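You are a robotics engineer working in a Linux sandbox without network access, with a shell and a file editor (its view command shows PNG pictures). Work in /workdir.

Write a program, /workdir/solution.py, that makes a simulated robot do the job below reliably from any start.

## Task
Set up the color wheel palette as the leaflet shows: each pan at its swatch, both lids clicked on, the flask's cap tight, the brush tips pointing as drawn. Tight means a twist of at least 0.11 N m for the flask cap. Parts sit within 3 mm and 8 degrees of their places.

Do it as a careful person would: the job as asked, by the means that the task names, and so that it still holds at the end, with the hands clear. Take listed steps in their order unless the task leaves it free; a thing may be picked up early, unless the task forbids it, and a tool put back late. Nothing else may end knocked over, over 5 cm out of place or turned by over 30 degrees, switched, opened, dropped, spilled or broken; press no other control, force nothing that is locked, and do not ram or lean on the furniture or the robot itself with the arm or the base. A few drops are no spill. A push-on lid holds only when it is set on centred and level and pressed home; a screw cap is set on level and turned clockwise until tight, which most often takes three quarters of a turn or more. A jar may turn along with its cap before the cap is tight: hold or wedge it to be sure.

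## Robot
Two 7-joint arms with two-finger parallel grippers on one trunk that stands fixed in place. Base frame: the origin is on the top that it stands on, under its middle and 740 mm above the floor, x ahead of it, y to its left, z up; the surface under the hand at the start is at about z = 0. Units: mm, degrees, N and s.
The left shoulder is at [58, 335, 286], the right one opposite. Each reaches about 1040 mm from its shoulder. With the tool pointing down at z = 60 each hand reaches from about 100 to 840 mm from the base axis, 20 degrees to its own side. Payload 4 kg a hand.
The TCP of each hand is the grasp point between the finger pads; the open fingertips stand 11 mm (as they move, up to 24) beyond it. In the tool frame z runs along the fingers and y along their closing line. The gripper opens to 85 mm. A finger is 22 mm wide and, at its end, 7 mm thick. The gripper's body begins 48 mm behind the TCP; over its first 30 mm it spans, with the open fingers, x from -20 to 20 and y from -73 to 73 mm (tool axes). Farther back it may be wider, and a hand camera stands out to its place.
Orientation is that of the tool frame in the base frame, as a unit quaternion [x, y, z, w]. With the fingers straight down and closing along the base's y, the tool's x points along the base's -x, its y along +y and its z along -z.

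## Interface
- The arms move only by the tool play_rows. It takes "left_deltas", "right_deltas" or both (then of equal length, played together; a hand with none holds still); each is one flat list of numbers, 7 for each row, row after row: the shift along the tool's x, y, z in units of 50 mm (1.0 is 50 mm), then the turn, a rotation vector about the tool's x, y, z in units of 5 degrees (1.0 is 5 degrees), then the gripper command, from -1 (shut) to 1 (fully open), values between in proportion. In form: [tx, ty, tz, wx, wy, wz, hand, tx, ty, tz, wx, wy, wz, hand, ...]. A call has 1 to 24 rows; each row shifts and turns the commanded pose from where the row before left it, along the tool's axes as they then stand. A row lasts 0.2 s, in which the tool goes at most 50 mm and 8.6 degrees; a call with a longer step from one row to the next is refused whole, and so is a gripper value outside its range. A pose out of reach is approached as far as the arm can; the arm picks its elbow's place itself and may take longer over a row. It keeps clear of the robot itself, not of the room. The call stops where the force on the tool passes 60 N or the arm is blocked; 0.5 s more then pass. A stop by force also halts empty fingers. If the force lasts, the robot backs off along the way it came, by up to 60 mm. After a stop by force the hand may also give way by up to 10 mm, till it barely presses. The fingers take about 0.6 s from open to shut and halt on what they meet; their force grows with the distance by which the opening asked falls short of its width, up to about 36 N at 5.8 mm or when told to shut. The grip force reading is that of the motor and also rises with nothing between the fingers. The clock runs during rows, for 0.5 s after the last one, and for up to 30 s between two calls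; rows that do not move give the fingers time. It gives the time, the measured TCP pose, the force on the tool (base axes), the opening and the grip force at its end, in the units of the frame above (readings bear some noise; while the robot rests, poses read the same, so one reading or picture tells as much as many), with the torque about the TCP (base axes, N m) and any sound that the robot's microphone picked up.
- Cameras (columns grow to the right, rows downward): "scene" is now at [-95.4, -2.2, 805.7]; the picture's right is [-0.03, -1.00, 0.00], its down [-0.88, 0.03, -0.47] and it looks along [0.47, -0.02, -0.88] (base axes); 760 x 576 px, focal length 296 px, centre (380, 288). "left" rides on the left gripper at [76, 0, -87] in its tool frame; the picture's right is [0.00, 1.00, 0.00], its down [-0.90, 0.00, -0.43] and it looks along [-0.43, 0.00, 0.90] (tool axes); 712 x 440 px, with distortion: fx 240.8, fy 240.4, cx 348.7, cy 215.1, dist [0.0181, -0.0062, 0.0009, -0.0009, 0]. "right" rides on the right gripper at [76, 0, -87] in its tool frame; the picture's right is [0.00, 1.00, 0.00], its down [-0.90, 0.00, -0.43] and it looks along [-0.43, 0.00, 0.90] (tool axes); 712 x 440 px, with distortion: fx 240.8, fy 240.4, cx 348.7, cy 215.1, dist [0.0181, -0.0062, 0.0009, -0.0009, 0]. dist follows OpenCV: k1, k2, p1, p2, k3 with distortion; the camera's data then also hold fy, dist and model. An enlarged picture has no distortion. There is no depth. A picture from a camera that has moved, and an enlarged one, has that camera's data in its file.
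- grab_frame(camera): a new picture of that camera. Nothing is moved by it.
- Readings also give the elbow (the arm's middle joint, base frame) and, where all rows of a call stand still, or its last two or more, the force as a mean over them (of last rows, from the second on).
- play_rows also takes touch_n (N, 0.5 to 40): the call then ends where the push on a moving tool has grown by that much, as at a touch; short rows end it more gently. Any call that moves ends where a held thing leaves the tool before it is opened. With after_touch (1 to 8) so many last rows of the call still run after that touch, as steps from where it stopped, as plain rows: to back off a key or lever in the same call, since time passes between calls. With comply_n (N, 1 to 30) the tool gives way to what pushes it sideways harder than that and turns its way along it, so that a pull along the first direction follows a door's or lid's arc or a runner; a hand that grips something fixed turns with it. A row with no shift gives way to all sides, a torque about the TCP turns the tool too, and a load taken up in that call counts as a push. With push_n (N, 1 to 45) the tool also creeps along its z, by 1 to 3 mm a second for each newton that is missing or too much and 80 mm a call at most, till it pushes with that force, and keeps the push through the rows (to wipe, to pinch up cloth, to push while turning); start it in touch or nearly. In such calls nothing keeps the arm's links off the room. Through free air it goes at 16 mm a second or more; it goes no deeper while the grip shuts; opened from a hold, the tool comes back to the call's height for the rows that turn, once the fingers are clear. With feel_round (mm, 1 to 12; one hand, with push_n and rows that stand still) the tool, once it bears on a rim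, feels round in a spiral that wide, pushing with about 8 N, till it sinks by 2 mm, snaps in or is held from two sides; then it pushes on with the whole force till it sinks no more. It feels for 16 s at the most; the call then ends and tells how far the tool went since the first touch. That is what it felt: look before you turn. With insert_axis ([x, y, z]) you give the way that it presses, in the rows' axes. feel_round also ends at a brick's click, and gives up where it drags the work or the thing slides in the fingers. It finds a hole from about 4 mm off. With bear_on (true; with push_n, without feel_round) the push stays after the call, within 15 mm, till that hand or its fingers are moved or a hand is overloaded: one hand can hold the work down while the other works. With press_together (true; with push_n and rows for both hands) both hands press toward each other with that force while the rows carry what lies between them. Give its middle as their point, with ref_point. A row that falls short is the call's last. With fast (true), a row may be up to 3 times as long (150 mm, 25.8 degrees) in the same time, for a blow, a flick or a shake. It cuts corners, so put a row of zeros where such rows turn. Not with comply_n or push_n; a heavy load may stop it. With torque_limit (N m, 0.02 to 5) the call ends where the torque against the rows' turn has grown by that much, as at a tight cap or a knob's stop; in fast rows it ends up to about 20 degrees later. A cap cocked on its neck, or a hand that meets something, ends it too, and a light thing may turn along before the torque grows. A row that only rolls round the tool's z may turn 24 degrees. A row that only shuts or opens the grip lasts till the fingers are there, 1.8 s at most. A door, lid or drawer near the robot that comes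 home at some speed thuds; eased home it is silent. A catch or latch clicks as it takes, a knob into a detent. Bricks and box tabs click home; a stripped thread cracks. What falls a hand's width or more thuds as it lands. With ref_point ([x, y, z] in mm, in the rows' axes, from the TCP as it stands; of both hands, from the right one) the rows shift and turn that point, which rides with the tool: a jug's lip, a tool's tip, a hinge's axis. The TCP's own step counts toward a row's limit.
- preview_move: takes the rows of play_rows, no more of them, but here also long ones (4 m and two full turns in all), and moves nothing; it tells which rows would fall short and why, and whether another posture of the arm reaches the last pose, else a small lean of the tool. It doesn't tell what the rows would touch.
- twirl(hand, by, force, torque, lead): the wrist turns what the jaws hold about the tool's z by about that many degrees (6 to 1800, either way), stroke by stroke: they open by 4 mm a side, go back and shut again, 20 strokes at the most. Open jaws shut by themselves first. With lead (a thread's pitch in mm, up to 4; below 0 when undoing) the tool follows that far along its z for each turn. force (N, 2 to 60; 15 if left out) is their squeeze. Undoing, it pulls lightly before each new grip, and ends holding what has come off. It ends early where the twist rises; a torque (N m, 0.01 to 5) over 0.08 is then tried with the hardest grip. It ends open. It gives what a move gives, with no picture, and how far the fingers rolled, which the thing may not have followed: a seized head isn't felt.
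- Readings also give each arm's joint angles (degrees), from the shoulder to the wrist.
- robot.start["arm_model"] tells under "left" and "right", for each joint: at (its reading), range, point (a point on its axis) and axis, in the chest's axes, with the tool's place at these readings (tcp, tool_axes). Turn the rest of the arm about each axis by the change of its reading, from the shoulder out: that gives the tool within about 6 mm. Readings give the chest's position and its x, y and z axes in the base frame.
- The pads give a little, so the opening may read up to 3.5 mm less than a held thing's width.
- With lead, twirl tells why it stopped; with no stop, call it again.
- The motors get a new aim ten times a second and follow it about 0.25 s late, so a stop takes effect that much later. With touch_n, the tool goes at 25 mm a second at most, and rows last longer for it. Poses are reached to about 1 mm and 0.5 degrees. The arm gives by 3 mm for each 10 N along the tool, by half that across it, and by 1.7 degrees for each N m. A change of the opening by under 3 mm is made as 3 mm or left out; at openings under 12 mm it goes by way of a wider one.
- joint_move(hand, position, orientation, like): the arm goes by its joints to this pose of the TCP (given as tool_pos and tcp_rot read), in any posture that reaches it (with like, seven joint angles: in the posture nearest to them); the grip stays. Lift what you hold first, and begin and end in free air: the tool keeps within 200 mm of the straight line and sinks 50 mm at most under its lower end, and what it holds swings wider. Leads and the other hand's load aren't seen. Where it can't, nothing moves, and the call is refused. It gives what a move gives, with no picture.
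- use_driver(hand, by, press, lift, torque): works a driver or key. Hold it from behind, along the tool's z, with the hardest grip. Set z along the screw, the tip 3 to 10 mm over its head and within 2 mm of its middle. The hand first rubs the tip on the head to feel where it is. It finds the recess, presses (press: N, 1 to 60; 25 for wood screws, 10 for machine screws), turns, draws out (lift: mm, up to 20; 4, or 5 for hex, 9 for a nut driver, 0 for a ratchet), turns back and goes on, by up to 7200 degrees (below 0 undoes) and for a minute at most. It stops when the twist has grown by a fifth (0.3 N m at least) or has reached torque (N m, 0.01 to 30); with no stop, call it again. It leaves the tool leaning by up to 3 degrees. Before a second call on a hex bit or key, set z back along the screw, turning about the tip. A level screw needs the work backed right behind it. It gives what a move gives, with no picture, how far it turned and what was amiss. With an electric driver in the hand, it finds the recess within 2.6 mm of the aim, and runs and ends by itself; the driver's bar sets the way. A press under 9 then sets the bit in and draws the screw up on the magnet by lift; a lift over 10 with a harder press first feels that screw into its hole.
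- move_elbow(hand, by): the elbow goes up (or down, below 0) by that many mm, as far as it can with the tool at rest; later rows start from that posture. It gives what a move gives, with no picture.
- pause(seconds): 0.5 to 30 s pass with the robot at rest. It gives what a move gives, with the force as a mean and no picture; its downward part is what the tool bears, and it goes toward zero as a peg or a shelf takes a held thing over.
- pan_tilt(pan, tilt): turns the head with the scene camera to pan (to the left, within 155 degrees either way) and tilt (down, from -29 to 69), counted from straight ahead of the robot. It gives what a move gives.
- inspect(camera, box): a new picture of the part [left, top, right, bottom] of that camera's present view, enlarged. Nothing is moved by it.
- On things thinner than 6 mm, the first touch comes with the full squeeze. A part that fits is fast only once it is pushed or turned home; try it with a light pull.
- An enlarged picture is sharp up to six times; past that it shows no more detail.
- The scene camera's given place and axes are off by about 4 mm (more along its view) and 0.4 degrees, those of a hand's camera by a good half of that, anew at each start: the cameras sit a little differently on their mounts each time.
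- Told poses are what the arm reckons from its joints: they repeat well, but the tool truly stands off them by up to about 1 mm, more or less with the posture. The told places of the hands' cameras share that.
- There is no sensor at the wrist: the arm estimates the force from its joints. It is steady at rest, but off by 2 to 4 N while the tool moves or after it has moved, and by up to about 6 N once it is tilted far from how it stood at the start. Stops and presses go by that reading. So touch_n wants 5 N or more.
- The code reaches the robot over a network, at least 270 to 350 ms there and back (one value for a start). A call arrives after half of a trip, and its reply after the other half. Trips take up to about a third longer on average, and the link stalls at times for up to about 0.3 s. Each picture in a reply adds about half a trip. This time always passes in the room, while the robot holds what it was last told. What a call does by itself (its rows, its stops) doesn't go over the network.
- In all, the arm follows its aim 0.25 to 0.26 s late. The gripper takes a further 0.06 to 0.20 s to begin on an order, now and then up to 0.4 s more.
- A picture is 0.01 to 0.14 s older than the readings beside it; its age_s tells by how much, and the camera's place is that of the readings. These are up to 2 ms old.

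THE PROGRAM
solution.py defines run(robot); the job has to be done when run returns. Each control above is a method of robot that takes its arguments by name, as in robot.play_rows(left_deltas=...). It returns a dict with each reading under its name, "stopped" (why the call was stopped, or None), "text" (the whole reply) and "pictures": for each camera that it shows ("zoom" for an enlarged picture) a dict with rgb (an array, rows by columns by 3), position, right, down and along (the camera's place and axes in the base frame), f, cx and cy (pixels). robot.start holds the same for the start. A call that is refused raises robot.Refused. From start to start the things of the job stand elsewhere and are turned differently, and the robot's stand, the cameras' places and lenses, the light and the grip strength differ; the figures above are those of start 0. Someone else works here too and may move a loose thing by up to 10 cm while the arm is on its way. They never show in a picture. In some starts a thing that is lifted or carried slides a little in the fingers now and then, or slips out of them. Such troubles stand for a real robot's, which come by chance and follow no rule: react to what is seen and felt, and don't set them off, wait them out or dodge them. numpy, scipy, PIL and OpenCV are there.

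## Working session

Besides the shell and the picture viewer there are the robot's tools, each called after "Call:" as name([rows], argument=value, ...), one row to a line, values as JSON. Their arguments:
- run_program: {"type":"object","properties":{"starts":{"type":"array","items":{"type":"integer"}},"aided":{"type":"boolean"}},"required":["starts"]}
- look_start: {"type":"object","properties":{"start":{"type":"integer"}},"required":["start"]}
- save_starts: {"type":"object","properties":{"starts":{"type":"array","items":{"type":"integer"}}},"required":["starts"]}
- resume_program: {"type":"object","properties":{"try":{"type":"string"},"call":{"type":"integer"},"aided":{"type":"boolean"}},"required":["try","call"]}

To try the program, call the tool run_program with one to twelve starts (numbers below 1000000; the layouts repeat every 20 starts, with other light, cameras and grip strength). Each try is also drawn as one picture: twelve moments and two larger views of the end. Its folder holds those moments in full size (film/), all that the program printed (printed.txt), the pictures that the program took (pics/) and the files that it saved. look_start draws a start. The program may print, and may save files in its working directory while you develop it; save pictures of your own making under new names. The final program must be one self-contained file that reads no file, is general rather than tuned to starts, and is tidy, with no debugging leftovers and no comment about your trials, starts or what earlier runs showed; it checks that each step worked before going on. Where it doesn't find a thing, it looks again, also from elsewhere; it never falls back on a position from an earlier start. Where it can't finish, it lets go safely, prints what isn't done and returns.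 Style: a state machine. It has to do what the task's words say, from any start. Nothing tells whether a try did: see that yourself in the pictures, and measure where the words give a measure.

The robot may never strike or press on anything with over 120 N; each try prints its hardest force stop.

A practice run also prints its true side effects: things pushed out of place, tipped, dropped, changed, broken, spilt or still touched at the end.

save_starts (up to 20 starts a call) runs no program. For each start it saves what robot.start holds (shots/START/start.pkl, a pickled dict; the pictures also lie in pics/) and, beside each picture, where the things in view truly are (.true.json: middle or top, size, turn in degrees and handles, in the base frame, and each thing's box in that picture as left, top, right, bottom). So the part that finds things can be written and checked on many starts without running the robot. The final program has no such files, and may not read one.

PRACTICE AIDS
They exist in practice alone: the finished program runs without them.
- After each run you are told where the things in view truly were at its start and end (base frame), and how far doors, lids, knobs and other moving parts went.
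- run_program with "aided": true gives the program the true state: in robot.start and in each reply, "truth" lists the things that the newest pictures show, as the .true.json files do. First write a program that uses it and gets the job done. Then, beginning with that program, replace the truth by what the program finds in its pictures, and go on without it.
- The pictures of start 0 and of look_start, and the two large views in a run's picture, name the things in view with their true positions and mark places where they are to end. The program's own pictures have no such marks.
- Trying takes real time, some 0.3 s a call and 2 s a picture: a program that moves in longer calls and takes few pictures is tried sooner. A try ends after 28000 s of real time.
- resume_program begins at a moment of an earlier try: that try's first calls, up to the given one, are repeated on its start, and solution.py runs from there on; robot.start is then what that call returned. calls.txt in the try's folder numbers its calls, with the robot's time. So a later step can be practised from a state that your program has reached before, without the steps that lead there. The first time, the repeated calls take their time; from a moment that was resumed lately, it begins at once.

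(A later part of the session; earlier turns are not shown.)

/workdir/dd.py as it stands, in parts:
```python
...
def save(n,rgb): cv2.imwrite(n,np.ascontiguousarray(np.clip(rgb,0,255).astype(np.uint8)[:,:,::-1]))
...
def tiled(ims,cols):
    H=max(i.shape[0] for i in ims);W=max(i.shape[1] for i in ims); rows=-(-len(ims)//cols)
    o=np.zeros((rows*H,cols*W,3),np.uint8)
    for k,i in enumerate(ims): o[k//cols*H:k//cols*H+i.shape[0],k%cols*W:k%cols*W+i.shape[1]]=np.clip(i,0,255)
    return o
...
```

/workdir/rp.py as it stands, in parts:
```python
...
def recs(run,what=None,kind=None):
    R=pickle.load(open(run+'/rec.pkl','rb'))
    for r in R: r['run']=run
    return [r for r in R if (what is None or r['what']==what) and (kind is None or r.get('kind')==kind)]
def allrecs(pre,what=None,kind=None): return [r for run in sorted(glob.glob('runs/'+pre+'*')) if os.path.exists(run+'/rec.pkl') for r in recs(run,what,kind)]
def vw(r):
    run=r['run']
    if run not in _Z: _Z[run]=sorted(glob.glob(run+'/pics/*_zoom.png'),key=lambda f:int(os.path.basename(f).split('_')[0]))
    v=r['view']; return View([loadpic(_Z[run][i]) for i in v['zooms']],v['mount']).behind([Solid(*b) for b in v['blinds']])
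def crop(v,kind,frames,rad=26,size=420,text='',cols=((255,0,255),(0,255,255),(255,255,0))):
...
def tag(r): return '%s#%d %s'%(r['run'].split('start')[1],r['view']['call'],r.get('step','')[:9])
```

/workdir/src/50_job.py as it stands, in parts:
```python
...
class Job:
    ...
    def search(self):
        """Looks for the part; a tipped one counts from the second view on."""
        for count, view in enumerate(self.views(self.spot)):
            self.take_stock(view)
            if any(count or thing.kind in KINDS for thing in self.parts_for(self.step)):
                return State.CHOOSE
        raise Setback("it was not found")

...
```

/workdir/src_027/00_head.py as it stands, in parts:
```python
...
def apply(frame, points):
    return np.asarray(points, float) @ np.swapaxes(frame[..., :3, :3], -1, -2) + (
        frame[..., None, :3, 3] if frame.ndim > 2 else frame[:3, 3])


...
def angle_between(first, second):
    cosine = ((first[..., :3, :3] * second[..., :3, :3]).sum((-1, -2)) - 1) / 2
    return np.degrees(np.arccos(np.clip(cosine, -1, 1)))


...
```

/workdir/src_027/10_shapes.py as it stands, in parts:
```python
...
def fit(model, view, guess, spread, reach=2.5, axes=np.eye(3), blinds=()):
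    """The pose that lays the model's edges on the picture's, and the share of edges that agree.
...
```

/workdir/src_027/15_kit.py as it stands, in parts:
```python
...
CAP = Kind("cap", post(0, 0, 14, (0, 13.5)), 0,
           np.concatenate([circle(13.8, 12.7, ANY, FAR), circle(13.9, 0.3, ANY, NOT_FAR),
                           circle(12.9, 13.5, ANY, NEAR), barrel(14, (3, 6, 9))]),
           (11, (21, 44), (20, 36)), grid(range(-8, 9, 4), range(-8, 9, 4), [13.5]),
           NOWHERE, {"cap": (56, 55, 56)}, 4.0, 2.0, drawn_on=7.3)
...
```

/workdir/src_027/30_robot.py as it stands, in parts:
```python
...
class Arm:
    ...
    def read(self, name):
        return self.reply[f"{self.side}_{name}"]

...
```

```bash
cd /workdir && cat lg.py | head -20; python lg.py runs/028_start146 "ochre pan" | grep -v "inspect\|  wheel\|stock" | cut -c1-190 | head -120
```

```text
"""lg.py run step-name [from-state]: the log of one step"""
import sys,re,glob
run=glob.glob('runs/'+sys.argv[1]+'*')[0]; name=sys.argv[2]; on=False; n=0
states=sys.argv[3].split(',') if len(sys.argv)>3 else None
for l in open(run+'/log.txt'):
    if l.startswith('=='): on=(name in l) and (states is None or l.split()[1] in states)
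    if on and not l.startswith('  stock') and ' inspect ' not in l:
        l=re.sub(r'\s+',' ',l.rstrip()).replace('stopped in row','stop row').replace('; the commanded pose is now the measured one','').replace('play_rows ','').replace("the force on the tool changed by as much as was asked","TOUCH").split("; the commanded")[0]
        print(l[:230])Traceback (most recent call last):
  File "/workdir/lg.py", line 3, in <module>
    run=glob.glob('runs/'+sys.argv[1]+'*')[0]; name=sys.argv[2]; on=False; n=0
        ~~~~~~~~~~~~~~~~~~~~~~~~~~~~~~~~~~^^^
IndexError: list index out of range
```

```bash
cd /workdir && python lg.py 028_start146 "ochre pan" | grep -v " wheel\|^ #.*joint_move" | cut -c1-170 | head -110
```

```text
== APPROACH ochre pan (real 211 cpu 33)
 #87 l n3 p[384.3, -4.4, 163.8] F[-0.8, 0.1, -0.5] w26.8 t183
 #88 l n1 p[384.2, -4.5, 163.3] F[-0.8, 0.1, -0.5] w85.2 t185
 plan SEAT left pan [210.93 328.32 5.39] yaw 170.7 tilt 18.9 agr 1.00 odd 0.16 lean 40 w 20/34 spin -21 h 50 q [-28. 23. -48. 123. 17. 65. 157.]
 plan SEAT left pan [204.96 333.5 6.03] yaw 171.2 tilt 0.0 agr 0.88 odd 0.07 lean 20 w 20/34 spin -21 h 50 q [-49. 35. -75. 124. 29. 70. 144.]
== GRASP ochre pan (real 220 cpu 34)
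 #92 l n5 p[220.8, 330.6, 56.6] F[1.4, 0.1, 0.0] w33.5 t201
 near [203.6 333.84 5.99] yaw 170.2 tilt 0.0 agr 0.97 odd 0.07 moved [-1.4 0.3 -0. ] 1.1
 #94 l n1 p[216.2, 331.6, 46.2] F[0.8, 0.3, 0.5] w33.5 t203
 #95 l n4 {'touch_n': 7.0} p[210.6, 332.5, 31.5] F[0.3, -0.4, 2.4] w33.5 t205 stop row 4 (left hand): TOUCH
 #96 l n1 p[212.0, 332.2, 35.1] F[1.2, -1.2, 0.7] w33.5 t206
 #97 l n1 p[212.1, 332.1, 35.1] F[1.2, -1.3, 0.6] w20.0 t208
== CARRY ochre pan (real 225 cpu 35)
 #98 l n4 p[212.4, 332.5, 78.5] F[0.6, -0.1, 0.6] w20.0 t209
 #99 l n17 p[423.7, 24.7, 79.3] F[0.6, 0.5, 0.2] w20.0 t213
== SEAT ochre pan (real 228 cpu 35)
 held [-3.99 -0.2 27.37] dr [ 0.1 -18. -0.2] d [-1.86 -0.2 -3.19] agr 0.89
 off seat [-2.57 -0.46 29.89] r[ 0. 18.3 0.2]
!! SETBACK SEAT it has slid too far in the fingers
== RECOVER ochre pan (real 230 cpu 35)
 #101 l n1 p[423.4, 25.2, 79.6] F[0.6, 0.3, 0.3] w20.0 t215
 #102 l n15 p[248.4, 332.5, 78.4] F[0.9, -0.6, 1.0] w20.0 t219
 #103 l n2 p[212.4, 332.4, 78.6] F[0.6, -1.4, 1.6] w20.0 t220
 #104 l n19 {'touch_n': 7.0} p[212.1, 332.9, 35.2] F[1.2, 0.0, 3.4] w20.0 t225 stop row 17 (left hand): TOUCH
 #105 l n1 p[212.1, 332.9, 35.1] F[1.2, 0.5, 2.2] w26.8 t226
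 #106 l n4 p[211.7, 332.7, 161.1] F[0.5, -0.6, 0.9] w26.8 t228
 #107 l n1 p[212.0, 332.6, 160.9] F[0.6, -0.9, 1.3] w85.2 t229
== SEARCH ochre pan (real 239 cpu 35)
== CHOOSE ochre pan (real 245 cpu 37)
== APPROACH ochre pan (real 245 cpu 37)
 plan SEAT left pan [206.67 334.37 5.88] yaw 170.1 tilt 21.9 agr 0.92 odd 0.02 lean 40 w 20/34 spin -20 h 50 q [-46. 33. -77. 127. 29. 69. 138.]
 plan SEAT left pan [206.67 334.37 5.88] yaw 170.1 tilt 21.9 agr 0.88 odd 0.03 lean 40 w 20/34 spin -20 h 50 q [-46. 33. -77. 127. 29. 69. 138.]
== GRASP ochre pan (real 248 cpu 38)
 #115 l n5 p[217.5, 328.1, 58.3] F[0.5, -0.3, 0.0] w33.5 t241
 near [206.78 334.54 4.91] yaw 170.2 tilt 17.7 agr 1.00 odd 0.06 moved [ 0.1 0.2 -1. ] 4.2
 #117 l n1 p[216.7, 330.2, 46.8] F[0.2, -1.6, 1.4] w33.5 t242
 #118 l n4 {'touch_n': 7.0} p[211.2, 332.1, 32.8] F[2.0, -0.5, 1.4] w33.5 t244
 #119 l n1 p[212.2, 331.4, 36.4] F[0.5, -1.0, 0.3] w33.5 t245
 #120 l n1 p[212.2, 331.3, 36.3] F[0.5, -1.0, 0.2] w20.0 t247
== CARRY ochre pan (real 253 cpu 38)
 #121 l n4 p[211.3, 331.4, 81.4] F[0.1, 0.8, -1.8] w20.0 t248
 #122 l n17 p[430.0, 20.5, 79.2] F[1.4, 0.7, -0.9] w20.0 t253
== SEAT ochre pan (real 256 cpu 38)
 held [-4.96 -0.18 29.47] dr [-0.1 5. 0.1] d [ 1.77 -0.18 -2.04] agr 1.00
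 off seat [-1. -0.17 31.51] r[ 0.2 -4.8 0.2]
 #124 l n1 p[427.5, 22.0, 62.3] F[0.5, -0.6, -0.8] w20.0 t254
 #125 l n3 p[427.4, 22.0, 57.0] F[-0.1, 0.3, 0.4] w20.0 t256
 held [-7.24 -0.16 31.73] dr [-0. -2.9 0. ] d [-0.5 -0.16 0.22] agr 1.00
 off seat [-0.84 0.23 4.81] r[-0.1 8. -0.1]
!! SETBACK SEAT it has slid too far in the fingers
== RECOVER ochre pan (real 260 cpu 38)
 #127 l n3 p[426.6, 22.2, 83.3] F[1.0, -0.4, -0.2] w20.0 t258
 #128 l n15 p[248.0, 330.9, 81.1] F[0.5, -0.2, -0.1] w20.0 t262
 #129 l n2 p[212.7, 330.8, 81.4] F[1.7, -0.2, 1.3] w20.0 t263
 #130 l n20 {'touch_n': 7.0} p[212.7, 330.3, 36.3] F[0.6, -0.8, 1.2] w20.0 t267 stop row 17 (left hand): TOUCH
 #131 l n1 p[212.7, 330.4, 36.3] F[0.6, -0.5, 0.4] w26.8 t269
 #132 l n4 p[212.1, 330.0, 160.8] F[-1.0, 0.1, -0.9] w26.8 t270
 #133 l n1 p[212.1, 329.8, 160.9] F[-1.3, -0.1, -0.7] w85.2 t272
== SEARCH ochre pan (real 268 cpu 38)
== CHOOSE ochre pan (real 280 cpu 40)
== APPROACH ochre pan (real 280 cpu 40)
 plan SEAT left pan [205.61 332.47 6.06] yaw 172.6 tilt 0.0 agr 0.87 odd 0.11 lean 40 w 32/46 spin -23 h 50 q [-104. 51. -71. 116. 17. 73. 118.]
 plan SEAT left pan [207.28 331.72 5.38] yaw 168.1 tilt 18.2 agr 0.79 odd 0.10 lean 40 w 20/34 spin -18 h 50 q [-26. 23. -48. 123. 18. 66. 156.]
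== GRASP ochre pan (real 291 cpu 42)
 #142 l n5 p[220.4, 325.0, 57.5] F[0.0, -0.9, 1.1] w33.5 t316
 near [204.14 332.52 5.93] yaw 170.5 tilt 0.0 agr 0.97 odd 0.07 moved [-3.1 0.8 0.5] 18.3
!! SETBACK GRASP it lies otherwise than it seemed
== RECOVER ochre pan (real 296 cpu 42)
 #144 l n3 p[220.6, 325.6, 160.4] F[1.8, -0.4, 0.0] w33.5 t318
 #145 l n1 p[220.7, 325.5, 160.9] F[1.7, -0.2, 0.0] w85.2 t319
== SEARCH ochre pan (real 297 cpu 42)
== CHOOSE ochre pan (real 304 cpu 44)
== APPROACH ochre pan (real 304 cpu 44)
 plan SEAT left pan [204.14 332.52 5.93] yaw 170.5 tilt 0.0 agr 0.90 odd 0.07 lean 40 w 32/46 spin -21 h 50 q [-102. 51. -70. 116. 17. 74. 119.]
 plan SEAT left pan [204.14 332.52 5.93] yaw 170.5 tilt 0.0 agr 0.93 odd 0.08 lean 40 w 32/46 spin -21 h 50 q [-102. 51. -70. 116. 17. 74. 119.]
== GRASP ochre pan (real 308 cpu 46)
 #153 l n6 p[208.7, 364.3, 53.8] F[-1.0, -0.3, 2.8] w46.0 t334
 near [207.49 332.19 5.09] yaw 169.6 tilt 19.8 agr 0.94 odd 0.11 moved [ 3.4 -0.3 -0.8] 19.9
!! SETBACK GRASP it lies otherwise than it seemed
== RECOVER ochre pan (real 310 cpu 46)
 #155 l n3 p[208.8, 364.0, 155.7] F[0.1, -1.5, 2.4] w46.0 t336
 #156 l n1 p[208.7, 364.3, 155.7] F[0.0, -1.7, 2.5] w85.2 t338
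== SEARCH ochre pan (real 311 cpu 46)
== CHOOSE ochre pan (real 316 cpu 47)
== APPROACH ochre pan (real 316 cpu 47)
 plan SEAT left pan [207.49 332.19 5.09] yaw 169.6 tilt 19.8 agr 0.91 odd 0.09 lean 40 w 20/34 spin -20 h 50 q [-31. 22. -50. 125. 17. 64. 158.]
 plan SEAT left pan [207.49 332.19 5.09] yaw 169.6 tilt 19.8 agr 0.88 odd 0.08 lean 40 w 20/34 spin -20 h 50 q [-31. 22. -50. 125. 17. 64. 158.]
== GRASP ochre pan (real 321 cpu 48)
 #164 l n5 p[218.9, 327.3, 57.9] F[0.2, -1.2, 1.0] w34.4 t350
 near [203.88 332.55 6.1 ] yaw 170.3 tilt 0.0 agr 0.97 odd 0.06 moved [-3.6 0.4 1. ] 19.8
!! SETBACK GRASP it lies otherwise than it seemed
== RECOVER ochre pan (real 323 cpu 49)
 #166 l n3 p[219.3, 327.3, 160.4] F[0.2, 0.0, -0.4] w34.4 t352
 #167 l n1 p[219.2, 327.1, 160.5] F[0.3, -0.3, -0.5] w84.8 t354
== SEARCH ochre pan (real 324 cpu 49)
== CHOOSE ochre pan (real 328 cpu 50)
== APPROACH ochre pan (real 328 cpu 50)
 plan SEAT left pan [203.88 332.55 6.1 ] yaw 170.3 tilt 0.0 agr 0.89 odd 0.06 lean 50 w 32/46 spin 160 h 50 q [ 39. 58. -67. 111. 36. 102. 147.]
 plan SEAT left pan [203.88 332.55 6.1 ] yaw 170.3 tilt 0.0 agr 0.77 odd 0.07 lean 50 w 32/46 spin 160 h 50 q [ 39. 58. -67. 111. 36. 102. 147.]
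== GRASP ochre pan (real 334 cpu 52)
 #175 l n7 p[196.2, 290.7, 52.6] F[1.4, 1.8, -0.3] w46.0 t370
 near [207.31 333.42 5.18] yaw 171.3 tilt 19.3 agr 0.85 odd 0.09 moved [ 3.4 0.9 -0.9] 19.3
!! SETBACK GRASP it lies otherwise than it seemed
== RECOVER ochre pan (real 336 cpu 52)
 #177 l n3 p[196.8, 289.9, 153.5] F[1.2, 1.5, -0.5] w46.0 t372
 #178 l n1 p[196.5, 290.4, 153.2] F[0.6, 1.4, -0.4] w84.8 t373
== SEARCH ochre pan (real 338 cpu 52)
== CHOOSE ochre pan (real 345 cpu 55)
== APPROACH ochre pan (real 345 cpu 55)
 plan SEAT left pan [207.31 333.42 5.18] yaw 171.3 tilt 19.3 agr 0.90 odd 0.07 lean 40 w 20/34 spin -21 h 50 q [-30. 22. -49. 124. 17. 64. 157.]
```

```bash
cd /workdir && python lg.py 028_start146 "ochre pan" | grep  "plan \|near\|SETBACK\|held\|TOUCH\|down\|sits" | cut -c1-150 | sed -n 34,90p; echo; python lg.py 028_start149 "ochre pan" | grep  "plan \|near\|SETBACK\|held\|reach\|down\|sits" | cut -c1-250 | uniq | head -70
```

```text
!! SETBACK GRASP it lies otherwise than it seemed
 plan SEAT left pan [204.08 332.44 5.92] yaw 170.3 tilt 0.0 agr 0.91 odd 0.07 lean 40 w 32/46 spin -20 h 50 q [-102. 51. -70. 116. 17. 74. 119.]
 plan SEAT left pan [204.08 332.44 5.92] yaw 170.3 tilt 0.0 agr 0.93 odd 0.07 lean 40 w 32/46 spin -20 h 50 q [-102. 51. -70. 116. 17. 74. 119.]
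 near [207.25 332.15 5.08] yaw 169.3 tilt 18.5 agr 0.92 odd 0.11 moved [ 3.2 -0.3 -0.8] 18.5
!! SETBACK GRASP it lies otherwise than it seemed
 plan SEAT left pan [207.25 332.15 5.08] yaw 169.3 tilt 18.5 agr 0.92 odd 0.08 lean 40 w 32/46 spin -19 h 50 q [-124. 53. -77. 122. 18. 69. 139.]
 plan SEAT left pan [207.25 332.15 5.08] yaw 169.3 tilt 18.5 agr 0.99 odd 0.09 lean 40 w 32/46 spin -19 h 50 q [-124. 53. -77. 122. 18. 69. 139.]
 near [207.51 331.96 5.04] yaw 169.4 tilt 18.4 agr 0.99 odd 0.09 moved [ 0.3 -0.2 -0. ] 0.1
 #211 l n6 {'touch_n': 7.0} p[202.8, 352.4, 31.5] F[0.0, 0.9, 4.3] w46.4 t434 stop row 6 (left hand): TOUCH
!! SETBACK GRASP the fingers did not close on it
 plan SEAT left pan [188.84 315.3 -0.04] yaw 47.3 tilt 0.0 agr 0.99 odd 0.10 lean 40 w 20/34 spin -77 h 50 q [-60. 38. -40. 110. 5. 77. 149.]
 plan SEAT left pan [188.64 314.66 0.01] yaw 47.3 tilt 0.0 agr 0.99 odd 0.10 lean 40 w 20/34 spin -77 h 50 q [-60. 37. -40. 110. 5. 77. 149.]
 near [188.95 314.82 -0.15] yaw 47.2 tilt 0.0 agr 1.00 odd 0.10 moved [ 0.3 0.2 -0.2] 0.1
 #227 l n5 {'touch_n': 7.0} p[194.8, 322.0, 30.8] F[0.3, 0.8, 2.9] w34.4 t485 stop row 5 (left hand): TOUCH
!! SETBACK GRASP the fingers met something
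 plan SEAT left pan [188.62 314.29 -0.11] yaw 47.1 tilt 0.0 agr 1.00 odd 0.11 lean 40 w 20/34 spin -77 h 50 q [-59. 37. -40. 110. 5. 77. 149.]
 plan SEAT left pan [188.62 314.29 -0.11] yaw 47.1 tilt 0.0 agr 0.99 odd 0.11 lean 40 w 20/34 spin -77 h 50 q [-59. 37. -40. 110. 5. 77. 149.]
 near [188.86 314.88 -0.05] yaw 47.2 tilt 0.0 agr 1.00 odd 0.10 moved [0.2 0.6 0.1] 0.1
 #240 l n6 {'touch_n': 7.0} p[195.4, 322.5, 30.9] F[1.8, -0.5, 3.6] w33.5 t503 stop row 5 (left hand): TOUCH
!! SETBACK GRASP the fingers met something
 plan SEAT left pan [188.66 314.81 -0.1 ] yaw 47.3 tilt 0.0 agr 1.00 odd 0.13 lean 40 w 20/34 spin -77 h 50 q [-60. 37. -40. 110. 5. 77. 149.]
 plan SEAT left pan [188.52 314.54 0.01] yaw 47.2 tilt 0.0 agr 0.99 odd 0.13 lean 40 w 20/34 spin -77 h 50 q [-59. 37. -40. 110. 5. 77. 149.]
 near [188.97 314.97 -0.07] yaw 47.2 tilt 0.0 agr 1.00 odd 0.12 moved [ 0.5 0.4 -0.1] 0.0
 #253 l n5 {'touch_n': 7.0} p[194.7, 321.8, 30.5] F[1.7, -0.4, 3.2] w34.4 t549 stop row 5 (left hand): TOUCH
!! SETBACK GRASP the fingers met something
 plan SEAT left pan [188.79 314.94 -0.02] yaw 47.3 tilt 0.0 agr 0.99 odd 0.15 lean 40 w 20/34 spin -77 h 99 q [-60. 37. -40. 110. 5. 77. 149.]
 plan SEAT left pan [191.02 315.3 3.14] yaw 46.8 tilt 8.3 agr 0.99 odd 0.18 lean 40 w 32/46 spin 103 h 99 q [ -7. 44. -67. 115. 31. 85. 143.]
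 near [188.63 315.36 -0.25] yaw 47.1 tilt 0.0 agr 1.00 odd 0.08 moved [-2.4 0.1 -3.4] 8.3
 #642 l n6 {'touch_n': 7.0} p[201.7, 303.5, 29.5] F[1.6, -0.3, 0.4] w46.4 t1270 stop row 5 (left hand): TOUCH
!! SETBACK GRASP the fingers met something
 plan SEAT left pan [188.51 314.89 -0.08] yaw 47.4 tilt 0.0 agr 1.00 odd 0.11 lean 40 w 20/34 spin -77 h 99 q [-60. 37. -40. 110. 5. 77. 149.]
 plan SEAT left pan [188.51 314.89 -0.08] yaw 47.4 tilt 0.0 agr 0.99 odd 0.14 lean 40 w 20/34 spin -77 h 99 q [-60. 37. -40. 110. 5. 77. 149.]
 near [190.82 314.94 2.92] yaw 47.2 tilt 9.5 agr 1.00 odd 0.08 moved [2.3 0.1 3. ] 9.5
 held [-12.89 -0.3 27.65] dr [-0.1 -1.9 0.1] d [ 0.39 -0.3 1.02] agr 0.79
 held [-13.68 -0.37 28.23] dr [-0.1 -3.3 0.1] d [-0.39 -0.37 1.59] agr 0.89
!! SETBACK SEAT it has slid too far in the fingers
 #668 l n13 {'touch_n': 7.0} p[190.9, 322.2, 33.0] F[-1.4, -0.4, 2.4] w20.0 t1319 stop row 11 (left hand): TOUCH
 plan SEAT left pan [188.34 314.88 -0.11] yaw 48.6 tilt 0.0 agr 1.00 odd 0.08 lean 40 w 20/34 spin -79 h 99 q [-61. 37. -40. 110. 5. 76. 148.]
 plan SEAT left pan [188.48 314.67 0. ] yaw 48.7 tilt 0.0 agr 0.99 odd 0.09 lean 40 w 20/34 spin -79 h 99 q [-61. 37. -40. 110. 5. 76. 148.]
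 near [188.71 314.94 -0.14] yaw 48.6 tilt 0.0 agr 1.00 odd 0.10 moved [ 0.2 0.3 -0.1] 0.1
 #682 l n5 {'touch_n': 7.0} p[195.1, 322.7, 30.8] F[1.5, 0.3, 4.0] w34.4 t1337 stop row 5 (left hand): TOUCH
!! SETBACK GRASP the fingers met something
 plan SEAT left pan [188.55 314.54 -0.15] yaw 48.6 tilt 0.0 agr 1.00 odd 0.06 lean 40 w 20/34 spin -79 h 99 q [-61. 37. -40. 110. 5. 76. 148.]
 plan SEAT left pan [188.54 314.56 0.01] yaw 48.7 tilt 0.0 agr 0.99 odd 0.10 lean 40 w 20/34 spin -79 h 99 q [-61. 37. -40. 110. 5. 76. 148.]
 near [188.62 314.96 -0.18] yaw 48.6 tilt 0.0 agr 1.00 odd 0.10 moved [ 0.1 0.4 -0.2] 0.1
 #695 l n5 {'touch_n': 7.0} p[195.2, 323.5, 31.3] F[1.2, -0.4, 3.9] w33.5 t1354 stop row 5 (left hand): TOUCH
 held [-12.12 -0.23 32.29] dr [-0. -0.5 0.1] d [ 0.37 -0.23 0.37] agr 0.85
 held [-12.42 -0.19 32.64] dr [-0. -1.7 0.1] d [ 0.07 -0.19 0.72] agr 0.97
 held [-12.37 -0.24 32.58] dr [-0. -1.8 0.1] d [ 0.12 -0.24 0.66] agr 0.92
 #707 l n10 {'touch_n': 7.0} p[427.4, 23.1, 55.7] F[1.4, 0.2, 1.0] w20.0 t1374 stop row 9 (left hand): TOUCH
 down [-0.02 0.63 1.14] r[ 0.4 -0.3 0.3]
 down [-0.02 0.63 1.14] r[ 0.4 -0.3 0.3]
 sits ochre pan True [-0.09 0.65 -0.67] yaw 0.2 tilt 0.0 agr 1.00 unlike 0.29

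 plan SEAT left pan [208.15 345.41 5.08] yaw 55.8 tilt 18.6 agr 0.90 odd 0.14 lean 40 w 20/34 spin -86 h 50 q [-103. 44. -74. 122. 18. 68. 146.]
 plan SEAT left pan [204.98 346.34 5.47] yaw 55.3 tilt 19.1 agr 1.00 odd 0.10 lean 40 w 20/34 spin -85 h 50 q [-104. 44. -74. 122. 18. 67. 147.]
 near [205.48 346.69 5.48] yaw 55.3 tilt 19.6 agr 1.00 odd 0.14 moved [0.5 0.3 0. ] 0.7
 #73 l n20 p[266.7, 319.1, 80.8] F[-1.4, 1.0, 0.5] w0.0 t159 stop row 5 (left hand): the held thing left the tool
!! SETBACK CARRY it slipped out of the fingers
 plan DRAG left on its side [273.64 300.34 5.97] yaw 107.7 tilt 0.0 agr 1.00 odd 0.05 lean -20 w 0/14 spin 0 h 6 q [-72. 36. -75. 123. 20. 58. -75.] to [261.14 321.99 5.97] yaw 107.7 tilt 0.0 face [0. 0. 0.]
 plan DRAG left on its side [271.92 301.76 7.13] yaw 105.4 tilt 5.5 agr 0.94 odd 0.03 lean -18 w 0/14 spin 0 h 7 q [-72. 36. -75. 123. 20. 58. -75.] to [259.42 323.41 7.13] yaw 105.4 tilt 5.5 face [0. 0. 0.]
!! SETBACK DRAG it is drawn into the open
 plan DRAG left on its side [274.53 301.12 6.01] yaw 113.8 tilt 0.0 agr 1.00 odd 0.07 lean -20 w 0/14 spin 0 h 6 q [-72. 36. -75. 123. 20. 58. -75.] to [262.03 322.77 6.01] yaw 113.8 tilt 0.0 face [0. 0. 0.]
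 plan DRAG left on its side [273.73 301.07 6.01] yaw 112.5 tilt 0.0 agr 0.89 odd 0.04 lean -20 w 0/14 spin 0 h 6 q [-72. 36. -75. 123. 20. 58. -75.] to [261.23 322.72 6.01] yaw 112.5 tilt 0.0 face [0. 0. 0.]
!! SETBACK DRAG it is drawn into the open
 plan DRAG left on its side [272.66 304.73 5.96] yaw 122.6 tilt 0.0 agr 1.00 odd 0.02 lean 20 w 0/14 spin 0 h 6 q [-55. 38. -70. 116. 23. 67. 123.] to [260.16 326.38 5.96] yaw 122.6 tilt 0.0 face [0. 0. 0.]
 plan DRAG left on its side [272.79 304.73 5.96] yaw 123.4 tilt 0.0 agr 0.98 odd 0.01 lean 20 w 0/14 spin 0 h 6 q [-55. 38. -70. 116. 23. 67. 123.] to [260.29 326.38 5.96] yaw 123.4 tilt 0.0 face [0. 0. 0.]
!! SETBACK DRAG it is drawn into the open
 plan LAY left on its end [267.59 305.82 3.45] yaw 124.5 tilt 9.0 agr 0.92 odd 0.08 lean 20 w 11/19 spin 26 h 50 q [-39. 51. -95. 125. 46. 82. 156.] to [ 259.69 -176.46 5.93] yaw 150.0 tilt 0.0 face [0. 0. 0.]
 plan DRAG left on its side [264.11 313.93 5.98] yaw 123.3 tilt 0.0 agr 1.00 odd 0.09 lean 20 w 0/14 spin 0 h 6 q [-43. 37. -67. 115. 27. 72. 141.] to [264.11 338.93 5.98] yaw 123.3 tilt 0.0 face [0. 0. 0.]
!! SETBACK DRAG it is drawn into the open
 plan LAY left on its side [262.36 318.45 6.04] yaw 136.9 tilt 0.0 agr 0.92 odd 0.09 lean 55 w 32/40 spin 13 h 64 q [-46. 61. -31. 67. 2. 108. 150.] to [ 264.69 -167.8 11.43] yaw 150.0 tilt 90.0 face [0. 0. 0.]
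 plan LAY left on its side [263.16 318.82 6.03] yaw 140.4 tilt 0.0 agr 0.88 odd 0.09 lean 55 w 32/40 spin 10 h 64 q [-49. 60. -31. 69. 2. 106. 149.] to [ 264.69 -167.8 11.43] yaw 150.0 tilt 90.0 face [0. 0. 0.]
 near [262.64 318.26 5.72] yaw 136.9 tilt 0.0 agr 0.72 odd 0.10 moved [-0.5 -0.6 -0.3] 3.4
 #165 l n23 p[249.8, -177.2, 89.7] F[1.2, 2.3, 1.2] w31.6 t406 left hand out of reach, approached as far as the arm can: row 23 (row 23: the arm would meet the other arm; short by 15.0 mm and 3.0 degrees)
!! SETBACK CARRY a pose is out of reach
 plan LAY left on its side [260.99 317.49 6. ] yaw 136.0 tilt 0.0 agr 0.96 odd 0.09 lean 55 w 32/40 spin 14 h 64 q [-45. 61. -31. 67. 3. 108. 150.] to [ 264.69 -167.8 11.43] yaw 150.0 tilt 90.0 face [0. 0. 0.]
 plan LAY left on its side [261.4 317.65 6.03] yaw 139.7 tilt 0.0 agr 0.89 odd 0.05 lean 55 w 32/40 spin 10 h 64 q [-49. 60. -31. 69. 2. 106. 149.] to [ 264.69 -167.8 11.43] yaw 150.0 tilt 90.0 face [0. 0. 0.]
 near [261.16 317.59 5.78] yaw 137.0 tilt 0.0 agr 0.76 odd 0.09 moved [-0.2 -0.1 -0.3] 2.8
 #192 l n22 p[250.5, -171.3, 88.7] F[1.2, 0.7, 0.1] w31.6 t459 left hand out of reach, approached as far as the arm can: row 22 (row 22: the arm would meet the other arm; short by 19.0 mm and 3.0 degrees)
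!! SETBACK CARRY a pose is out of reach
 plan LAY left on its side [259.78 317.04 6. ] yaw 137.0 tilt 0.0 agr 0.98 odd 0.07 lean 55 w 32/40 spin 13 h 64 q [-46. 60. -31. 68. 2. 107. 150.] to [ 264.69 -167.8 11.43] yaw 150.0 tilt 90.0 face [0. 0. 0.]
 plan LAY left on its side [260.88 317.88 6.03] yaw 140.6 tilt 0.0 agr 0.82 odd 0.04 lean 55 w 32/46 spin 9 h 64 q [-49. 60. -31. 70. 2. 106. 149.] to [ 264.69 -167.8 11.43] yaw 150.0 tilt 90.0 face [0. 0. 0.]
 near [261.01 317.42 5.94] yaw 133.4 tilt 0.0 agr 0.75 odd 0.09 moved [ 0.1 -0.5 -0.1] 7.2
 #219 l n22 p[251.0, -173.3, 85.4] F[0.2, 1.8, 0.3] w31.6 t510 left hand out of reach, approached as far as the arm can: row 22 (row 22: the arm would meet the other arm; short by 17.0 mm and 3.0 degrees)
!! SETBACK CARRY a pose is out of reach
 plan LAY left on its side [263.74 317.15 5.95] yaw 135.7 tilt 0.0 agr 0.93 odd 0.05 lean 55 w 32/46 spin 14 h 64 q [-45. 61. -31. 66. 3. 108. 150.] to [ 264.69 -167.8 11.43] yaw 150.0 tilt 90.0 face [0. 0. 0.]
 plan LAY left on its side [263.11 317.29 6.04] yaw 137.8 tilt 0.0 agr 0.85 odd 0.07 lean 55 w 32/46 spin 12 h 64 q [-47. 60. -31. 68. 2. 107. 149.] to [ 264.69 -167.8 11.43] yaw 150.0 tilt 90.0 face [0. 0. 0.]
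 near [257.36 307.46 4.65] yaw 138.6 tilt 29.9 agr 0.91 odd 0.09 moved [-5.7 -9.8 -1.4] 29.9
!! SETBACK GRASP it lies otherwise than it seemed
 plan LAY left on its side [264.23 316.98 6.04] yaw 135.8 tilt 0.0 agr 0.98 odd 0.07 lean 55 w 32/46 spin 14 h 64 q [-45. 61. -31. 66. 3. 108. 150.] to [ 264.69 -167.8 11.43] yaw 150.0 tilt 90.0 face [0. 0. 0.]
 plan LAY left on its side [262.99 317.08 6.05] yaw 137.8 tilt 0.0 agr 0.86 odd 0.04 lean 55 w 32/46 spin 12 h 64 q [-47. 60. -31. 68. 2. 107. 149.] to [ 264.69 -167.8 11.43] yaw 150.0 tilt 90.0 face [0. 0. 0.]
 near [256.65 306.32 2.66] yaw 138.3 tilt 29.6 agr 0.93 odd 0.09 moved [ -6.3 -10.8 -3.4] 29.6
!! SETBACK GRASP it lies otherwise than it seemed
 plan LAY left on its side [263.42 317.16 5.97] yaw 136.2 tilt 0.0 agr 0.98 odd 0.04 lean 55 w 32/46 spin 14 h 64 q [-45. 61. -31. 66. 3. 108. 150.] to [ 264.69 -167.8 11.43] yaw 150.0 tilt 90.0 face [0. 0. 0.]
 plan LAY left on its side [263.23 317.51 6.03] yaw 138.7 tilt 0.0 agr 0.82 odd 0.03 lean 55 w 32/46 spin 11 h 64 q [-48. 60. -31. 68. 2. 107. 149.] to [ 264.69 -167.8 11.43] yaw 150.0 tilt 90.0 face [0. 0. 0.]
 near [263.82 317.05 5.87] yaw 132.6 tilt 0.0 agr 0.71 odd 0.03 moved [ 0.6 -0.5 -0.2] 6.1
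 #278 l n22 p[251.3, -175.5, 90.2] F[0.5, 1.6, 1.1] w31.6 t646 left hand out of reach, approached as far as the arm can: row 22 (row 22: the arm would meet the other arm; short by 16.0 mm and 3.0 degrees)
!! SETBACK CARRY a pose is out of reach
 plan LAY left on its side [266.93 318.36 5.86] yaw 134.9 tilt 0.1 agr 0.95 odd 0.01 lean 55 w 32/46 spin 15 h 64 q [-44. 61. -31. 65. 3. 109. 150.] to [ 264.69 -167.8 11.43] yaw 150.0 tilt 90.0 face [0. 0. 0.]
 plan LAY left on its side [265.62 319.1 6.04] yaw 137.7 tilt 0.0 agr 0.84 odd 0.00 lean 55 w 32/46 spin 12 h 64 q [-47. 61. -31. 67. 2. 108. 149.] to [ 264.69 -167.8 11.43] yaw 150.0 tilt 90.0 face [0. 0. 0.]
 near [266.19 318.82 5.91] yaw 132.2 tilt 0.0 agr 0.70 odd 0.10 moved [ 0.6 -0.3 -0.1] 5.5
!! SETBACK LAY it is turned over or laid aside
 plan LAY right on its side [ 234.23 -239.7 5.93] yaw 163.3 tilt 0.0 agr 0.98 odd 0.07 lean -35 w 32/46 spin 77 h 64 q [ 17. 49. -63. 103. 36. 93. -23.] to [ 290.9 -211.69 10.91] yaw -120.0 tilt 90.0 face [0. 0. 0.]
 plan LAY right on its side [ 233.88 -238.29 6. ] yaw 167.9 tilt 0.0 agr 1.00 odd 0.02 lean -35 w 32/46 spin 72 h 64 q [ 20. 49. -63. 104. 36. 93. -21.] to [ 290.9 -211.69 10.91] yaw -120.0 tilt 90.0 face [0. 0. 0.]
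 near [ 233.6 -240.1 5.65] yaw 161.2 tilt 0.0 agr 1.00 odd 0.11 moved [-0.3 -1.8 -0.3] 6.7
!! SETBACK LAY it is turned over or laid aside
 plan LAY left upside down [ 300.42 -216.07 5.91] yaw 63.6 tilt 0.0 agr 0.93 odd 0.00 lean -35 w 32/46 spin 56 h 64 q [ 52. 50. -66. 106. 85. 79. 55.] to [ 294.8 -219.44 15.41] yaw 120.0 tilt 90.0 face [-0. 0. -1.]
 plan LAY left upside down [ 300.99 -215.68 5.74] yaw 64.4 tilt 0.1 agr 0.85 odd 0.06 lean -35 w 32/46 spin 56 h 64 q [ 52. 50. -66. 106. 85. 79. 55.] to [ 294.8 -219.44 15.41] yaw 120.0 tilt 90.0 face [-0. 0. -1.]
 near [ 300.36 -215.9 5.98] yaw 64.4 tilt 0.0 agr 0.81 odd 0.13 moved [-0.6 -0.2 0.2] 0.1
!! SETBACK LAY it is turned over or laid aside
 plan LAY right on its side [ 291.27 -221.18 5.92] yaw 119.1 tilt 4.1 agr 0.95 odd 0.12 lean -0 w 11/25 spin 61 h 50 q [-36. 32. -81. 125. 35. 58. 53.] to [ 299.56 -216.69 5.41] yaw 180.0 tilt 0.0 face [-0.9 -0.5 0. ]
 plan LAY right on its side [ 292.95 -220.97 6.01] yaw 119.6 tilt 0.0 agr 0.96 odd 0.08 lean -0 w 11/25 spin -30 h 50 q [-38. 30. -85. 130. 37. 54. 49.] to [ 299.56 -216.69 5.41] yaw 90.0 tilt 0.0 face [-0.9 -0.5 0. ]
 near [ 291.17 -217.92 5.94] yaw 120.0 tilt 0.0 agr 0.95 odd 0.09 moved [-1.8 3.1 -0.1] 0.4
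!! SETBACK LAY it is turned over or laid aside
 plan LAY right on its side [ 300.61 -221.15 6.02] yaw 89.6 tilt 0.0 agr 1.00 odd 0.00 lean -0 w 11/25 spin 0 h 50 q [-38. 30. -84. 129. 38. 55. 20.] to [ 299.56 -216.69 5.41] yaw 90.0 tilt 0.0 face [-1. 0. 0.]
 plan LAY right on its side [ 300.61 -221.15 6.02] yaw 89.6 tilt 0.0 agr 0.98 odd 0.00 lean -0 w 11/25 spin 0 h 50 q [-38. 30. -84. 129. 38. 55. 20.] to [ 299.56 -216.69 5.41] yaw 90.0 tilt 0.0 face [-1. 0. 0.]
 near [ 300.06 -217.49 5.97] yaw 90.1 tilt 0.0 agr 0.96 odd 0.08 moved [-0.6 3.7 -0. ] 0.5
!! SETBACK LAY it is turned over or laid aside
 plan LAY right on its side [ 300.79 -220.29 6.02] yaw 89.5 tilt 0.0 agr 0.97 odd 0.00 lean -0 w 11/25 spin 1 h 50 q [-38. 30. -84. 129. 38. 55. 20.] to [ 299.56 -216.69 5.41] yaw 90.0 tilt 0.0 face [-1. 0. 0.]
 plan LAY right on its side [ 300.79 -220.29 6.02] yaw 89.5 tilt 0.0 agr 1.00 odd 0.00 lean -0 w 11/25 spin 1 h 50 q [-38. 30. -84. 129. 38. 55. 20.] to [ 299.56 -216.69 5.41] yaw 90.0 tilt 0.0 face [-1. 0. 0.]
 near [ 300.24 -219.25 5.83] yaw 90.4 tilt 0.0 agr 0.96 odd 0.08 moved [-0.6 1. -0.2] 1.0
!! SETBACK LAY it is turned over or laid aside
 plan LAY left on its side [ 300.8 -215.7 6. ] yaw 90.5 tilt 0.0 agr 0.95 odd 0.00 lean -35 w 32/46 spin 30 h 64 q [ 65. 59. -62. 79. 78. 96. 47.] to [ 290.9 -221.69 10.91] yaw 120.0 tilt 90.0 face [-1. 0. 0.]
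```

```bash
cd /workdir && cat > g7.py <<'E'
import glob,re,collections,sys
rows=[]
for run in sorted(sum((glob.glob('runs/%s*'%p) for p in sys.argv[1:]),[])):
    try: L=open(run+'/log.txt').read().split('\n')
    except: continue
    plan=None; cur=None
    for l in L:
        if l.startswith('  plan'): plan=l
        if l.startswith('== GRASP'):
            m=re.search(r'plan (\w+) (\w+) (.*?) \[(.*?)\].*tilt ([\d.]+).*lean (-?\d+) w (\d+)',plan)
            cur=dict(run=run[5:],err=m[1],kind=m[3],pos=[round(float(x)) for x in m[4].split()],tilt=float(m[5]),lean=int(m[6]),w=int(m[7]),out='ok',held=[]); rows.append(cur)
        if l.startswith('== APPROACH') or l.startswith('== RECOVER'): cur=None
        if cur and l.startswith('  held'): cur['held'].append(re.sub(r'\s+',' ',l[l.index('dr'):]))
        if cur and l.startswith('!! SETBACK'): cur['out']=l[11:45]
T=collections.defaultdict(collections.Counter)
for r in rows:
    if r['err']=='SEAT': T[r['kind'],r['lean'],r['w']][r['out']]+=1
for k in sorted(T): print(k,dict(T[k]))
for r in rows:
    if 'slid' in r['out'] or 'slipped' in r['out']: print(r['run'],r['kind'],r['pos'],r['lean'],r['w'],r['out'][:16],r['held'][-1:] )
E
python g7.py 019 021 026 028
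```

```text
Traceback (most recent call last):
  File "/workdir/g7.py", line 11, in <module>
    cur=dict(run=run[5:],err=m[1],kind=m[3],pos=[round(float(x)) for x in m[4].split()],tilt=float(m[5]),lean=int(m[6]),w=int(m[7]),out='ok',held=[]); rows.append(cur)
                             ~^^^
TypeError: 'NoneType' object is not subscriptable
```

```bash
cd /workdir && sed -i "s/m=re.search(r'plan (\\\\w+) (\\\\w+) /m=re.search(r'plan ([A-Z]*) ?(left|right) /" g7.py && sed -i "s/if r\['err'\]=='SEAT'/if r['err'] in ('SEAT','')/" g7.py && grep -n "re.search" g7.py | head -2 && python g7.py 019 021 026 028
```

```text
10:            m=re.search(r'plan ([A-Z]*) ?(left|right) (.*?) \[(.*?)\].*tilt ([\d.]+).*lean (-?\d+) w (\d+)',plan)
('brush', 0, 10) {'ok': 48, 'GRASP it has another colour': 7}
('cap', 0, 28) {'ok': 24, 'SEAT it has slid too far in the fi': 5}
('cup', 0, 36) {'ok': 7}
('cup', 10, 36) {'ok': 12, 'GRASP it is not where it was seen': 1}
('cup', 20, 36) {'ok': 11}
('cup', 30, 36) {'ok': 14}
('cup', 40, 36) {'ok': 4}
('flask', 0, 38) {'ok': 24, 'GRASP it is not where it was seen': 1}
('lid', 0, 42) {'ok': 32, 'GRASP it is not where it was seen': 1}
('lid', 10, 42) {'ok': 12, 'GRASP it is not where it was seen': 1}
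('lid', 20, 42) {'ok': 4, 'GRASP the fingers met something': 1}
('pan', -20, 20) {'ok': 2}
('pan', 0, 20) {'ok': 172, 'GRASP it is not where it was seen': 7, 'CARRY it slipped out of the finger': 1}
('pan', 0, 32) {'ok': 8, 'GRASP it is not where it was seen': 3, 'GRASP it has another colour': 1}
('pan', 10, 20) {'ok': 39, 'CARRY it slipped out of the finger': 1, 'GRASP the fingers did not close on': 1}
('pan', 10, 32) {'ok': 7}
('pan', 20, 20) {'ok': 37, 'GRASP it is not where it was seen': 1, 'SEAT it has slid too far in the fi': 1}
('pan', 20, 32) {'ok': 8}
('pan', 30, 20) {'ok': 10}
('pan', 30, 32) {'ok': 2}
('pan', 40, 20) {'GRASP it is not where it was seen': 1, 'ok': 3, 'SEAT it has slid too far in the fi': 2, 'GRASP it lies otherwise than it se': 3, 'GRASP the fingers met something': 4, 'CARRY it slipped out of the finger': 1}
('pan', 40, 32) {'GRASP it lies otherwise than it se': 2, 'GRASP the fingers did not close on': 1, 'GRASP the fingers met something': 1}
('pan', 50, 32) {'GRASP it lies otherwise than it se': 1}
('thing', -30, 20) {'ok': 2, 'GRASP it is not where it was seen': 1}
('thing', -30, 32) {'ok': 1}
('thing', -20, 20) {'ok': 3}
('thing', -10, 20) {'ok': 1}
('thing', -10, 32) {'ok': 1}
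('thing', 0, 10) {'ok': 36, 'SEAT the palette is not where it w': 1, 'VERIFY it does not sit in its seat': 1}
('thing', 0, 20) {'ok': 127, 'CARRY it slipped out of the finger': 3, 'GRASP it is not where it was seen': 5, 'GRASP the fingers did not close on': 1}
('thing', 0, 28) {'ok': 18, 'SEAT the palette is not where it w': 10, 'GRASP it is not where it was seen': 2}
('thing', 0, 32) {'ok': 7}
('thing', 0, 36) {'ok': 5}
('thing', 0, 38) {'ok': 18}
('thing', 0, 42) {'ok': 23, 'GRASP it is not where it was seen': 1}
('thing', 10, 20) {'ok': 30, 'GRASP it is not where it was seen': 2, 'SEAT it does not show in the finge': 1, 'GRASP the fingers did not close on': 1}
('thing', 10, 32) {'GRASP it is not where it was seen': 1, 'ok': 1}
('thing', 10, 36) {'ok': 9}
('thing', 10, 42) {'SEAT it does not go into its seat': 1, 'ok': 11, 'GRASP it is not where it was seen': 1, 'GRASP a pose is out of reach': 1}
('thing', 20, 20) {'ok': 31}
('thing', 20, 32) {'GRASP it is not where it was seen': 1, 'ok': 4}
('thing', 20, 36) {'ok': 9, 'GRASP it is not where it was seen': 1}
('thing', 20, 42) {'ok': 2, 'GRASP it is not where it was seen': 1}
('thing', 30, 20) {'ok': 6}
('thing', 30, 32) {'GRASP it is not where it was seen': 1}
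('thing', 30, 36) {'ok': 10}
('thing', 40, 20) {'ok': 2, 'GRASP it is not where it was seen': 1}
('thing', 40, 32) {'GRASP it is not where it was seen': 1}
('thing', 40, 36) {'ok': 3}
019_start102 thing [445, 355, 5] 0 20 CARRY it slipped []
019_start107 thing [425, 347, 5] 0 20 CARRY it slipped []
019_start107 thing [426, 400, 5] 0 20 CARRY it slipped []
026_start121 cap [339, -187, 6] 0 28 SEAT it has slid ['dr [ 0. -22.2 0. ] d [ 0.01 0.4 -3.23] agr 0.98']
026_start125 cap [382, -371, 6] 0 28 SEAT it has slid ['dr [ -0. -22.4 0. ] d [-0.37 0.32 -3.19] agr 0.95']
026_start126 pan [442, 348, 6] 0 20 CARRY it slipped []
028_start146 pan [205, 334, 6] 20 20 SEAT it has slid ['dr [ 0.1 -18. -0.2] d [-1.86 -0.2 -3.19] agr 0.89']
028_start146 pan [207, 334, 6] 40 20 SEAT it has slid ['dr [-0. -2.9 0. ] d [-0.5 -0.16 0.22] agr 1.00']
028_start146 pan [189, 315, 0] 40 20 SEAT it has slid ['dr [-0.1 -3.3 0.1] d [-0.39 -0.37 1.59] agr 0.89']
028_start147 cap [382, -193, 6] 0 28 SEAT it has slid ['dr [-0.1 0.1 0. ] d [-0.23 -0.12 -3.9 ] agr 0.91']
028_start148 pan [235, 167, 6] 10 20 CARRY it slipped []
028_start149 pan [205, 346, 5] 40 20 CARRY it slipped []
028_start150 cap [353, -363, 6] 0 28 SEAT it has slid ['dr [ 0.1 -22.5 0. ] d [-1.1 -0.18 -3.08] agr 0.96']
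028_start151 cap [383, -196, 6] 0 28 SEAT it has slid ['dr [ 0.1 -23.6 0. ] d [-0.29 -0.89 -3.52] agr 0.96']
```

```bash
cd /workdir && sed -n 70,120p dev.py | cut -c1-260; python - <<'E'
from rp import *
R=recs('runs/028_start150'); print({r['what'] for r in R}); r=[r for r in R if r['what']=='gripped' or r['what']=='held'][-1]; print(r.keys())
E
```

```text
    view.rec = dict(zooms=list(range(_ZOOMS[0], _ZOOMS[0] + n)), mount=cam.mount, blinds=[], truth=_TRUTH.get('now'), call=_N[0])
    _ZOOMS[0] += n
_wrap(Camera, 'look', _looked)
_wrap(Arm, 'look', lambda view, *a: view.rec.update(blinds=[(b.frame, b.size, b.corner) for b in view.blinds]))
_wrap(None, 'gripped', lambda o, kind, view, guess, last, tool, width: _REC.append(dict(what='held', kind=kind.name, view=view.rec, guess=guess, last=last, width=width, tool=tool, out=o, step=_JOB[0].step.name)))
_wrap(Job, 'run', before=lambda job: _JOB.__setitem__(0, job))
_wrap(Job, 'sits', lambda o, job, step, view, *a: _REC.append(dict(what='sits', kind=step.kind.name, view=view.rec, seat=job.seat_of(step), out=(o[0].frame, o[0].agreement), step=step.name, wheel=job.wheel, placed=[(b.frame, b.size, b.corner) for b in job.plac
_wrap(Job, 'take_stock', lambda o, job, view: _REC.append(dict(what='stock', view=view.rec, wheel=job.wheel, things=[(t.kind.name, t.frame) for t in job.things])))
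_settle = settle
def settle(kind, view, near, scope=1, *a, **k):
    o = _settle(kind, view, near, scope, *a, **k)
    if scope == 3: _REC.append(dict(what='near', kind=kind.name, view=view.rec, guess=near, out=(o.frame, o.agreement), step=_JOB[0].step.name))
    return o
_run = run
def run(robot):
    try: _run(_R(robot))
    finally: _pickle.dump(_REC, open('rec.pkl', 'wb')); L('END real %.0f cpu %.0f' % (_time.time() - _T0, _time.process_time()))
{'sits', 'held', 'stock', 'near'}
dict_keys(['what', 'kind', 'view', 'guess', 'last', 'width', 'tool', 'out', 'step', 'run'])
```

```bash
cd /workdir && cat > g8.py <<'E'
from rp import *
ims=[]
for r in allrecs('026','held','cap')+allrecs('028','held','cap'):
    if angle_between(r['out'][0],r['guess'])>10 or norm((r['out'][0]-r['guess'])[:3,3])>3:
        v=vw(r); t=r['tool']; axes=t[:3,:3]
        x,y,_=apply(inv(t)@r['guess'],CAP.model['point']).T
        model=CAP.model[(x>13)|(np.abs(y-np.mean(y))<r['width']/2-0.6)]
        st=fit(model,v,r['guess'],(2,1,.7,.7,3,.7),2,axes)
        print(tag(r),'stayed',st[1],(inv(t)@st[0]-inv(t)@r['guess'])[:3,3],'out',r['out'][1])
        ims.append(crop(v,CAP,[r['guess'],r['out'][0]],24,500,tag(r)))
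save('v/d5.png',tiled(ims,3))
E
python g8.py
```

```text
121#409 flask's c stayed 0.8284679564995511 [-0.19  0.47 -0.23] out 0.9760459485192261
125#453 flask's c stayed 0.8303257875274066 [-0.54  0.35 -0.22] out 0.9528154359905032
147#449 flask's c stayed 0.32280765468339706 [-0.38  0.55 -0.14] out 0.9103580535943729
150#448 flask's c stayed 0.8716035054536532 [-1.67 -0.14  0.01] out 0.9575681354598213
151#416 flask's c stayed 0.7986714954663193 [-0.64 -0.9  -0.11] out 0.9584954213571804
```

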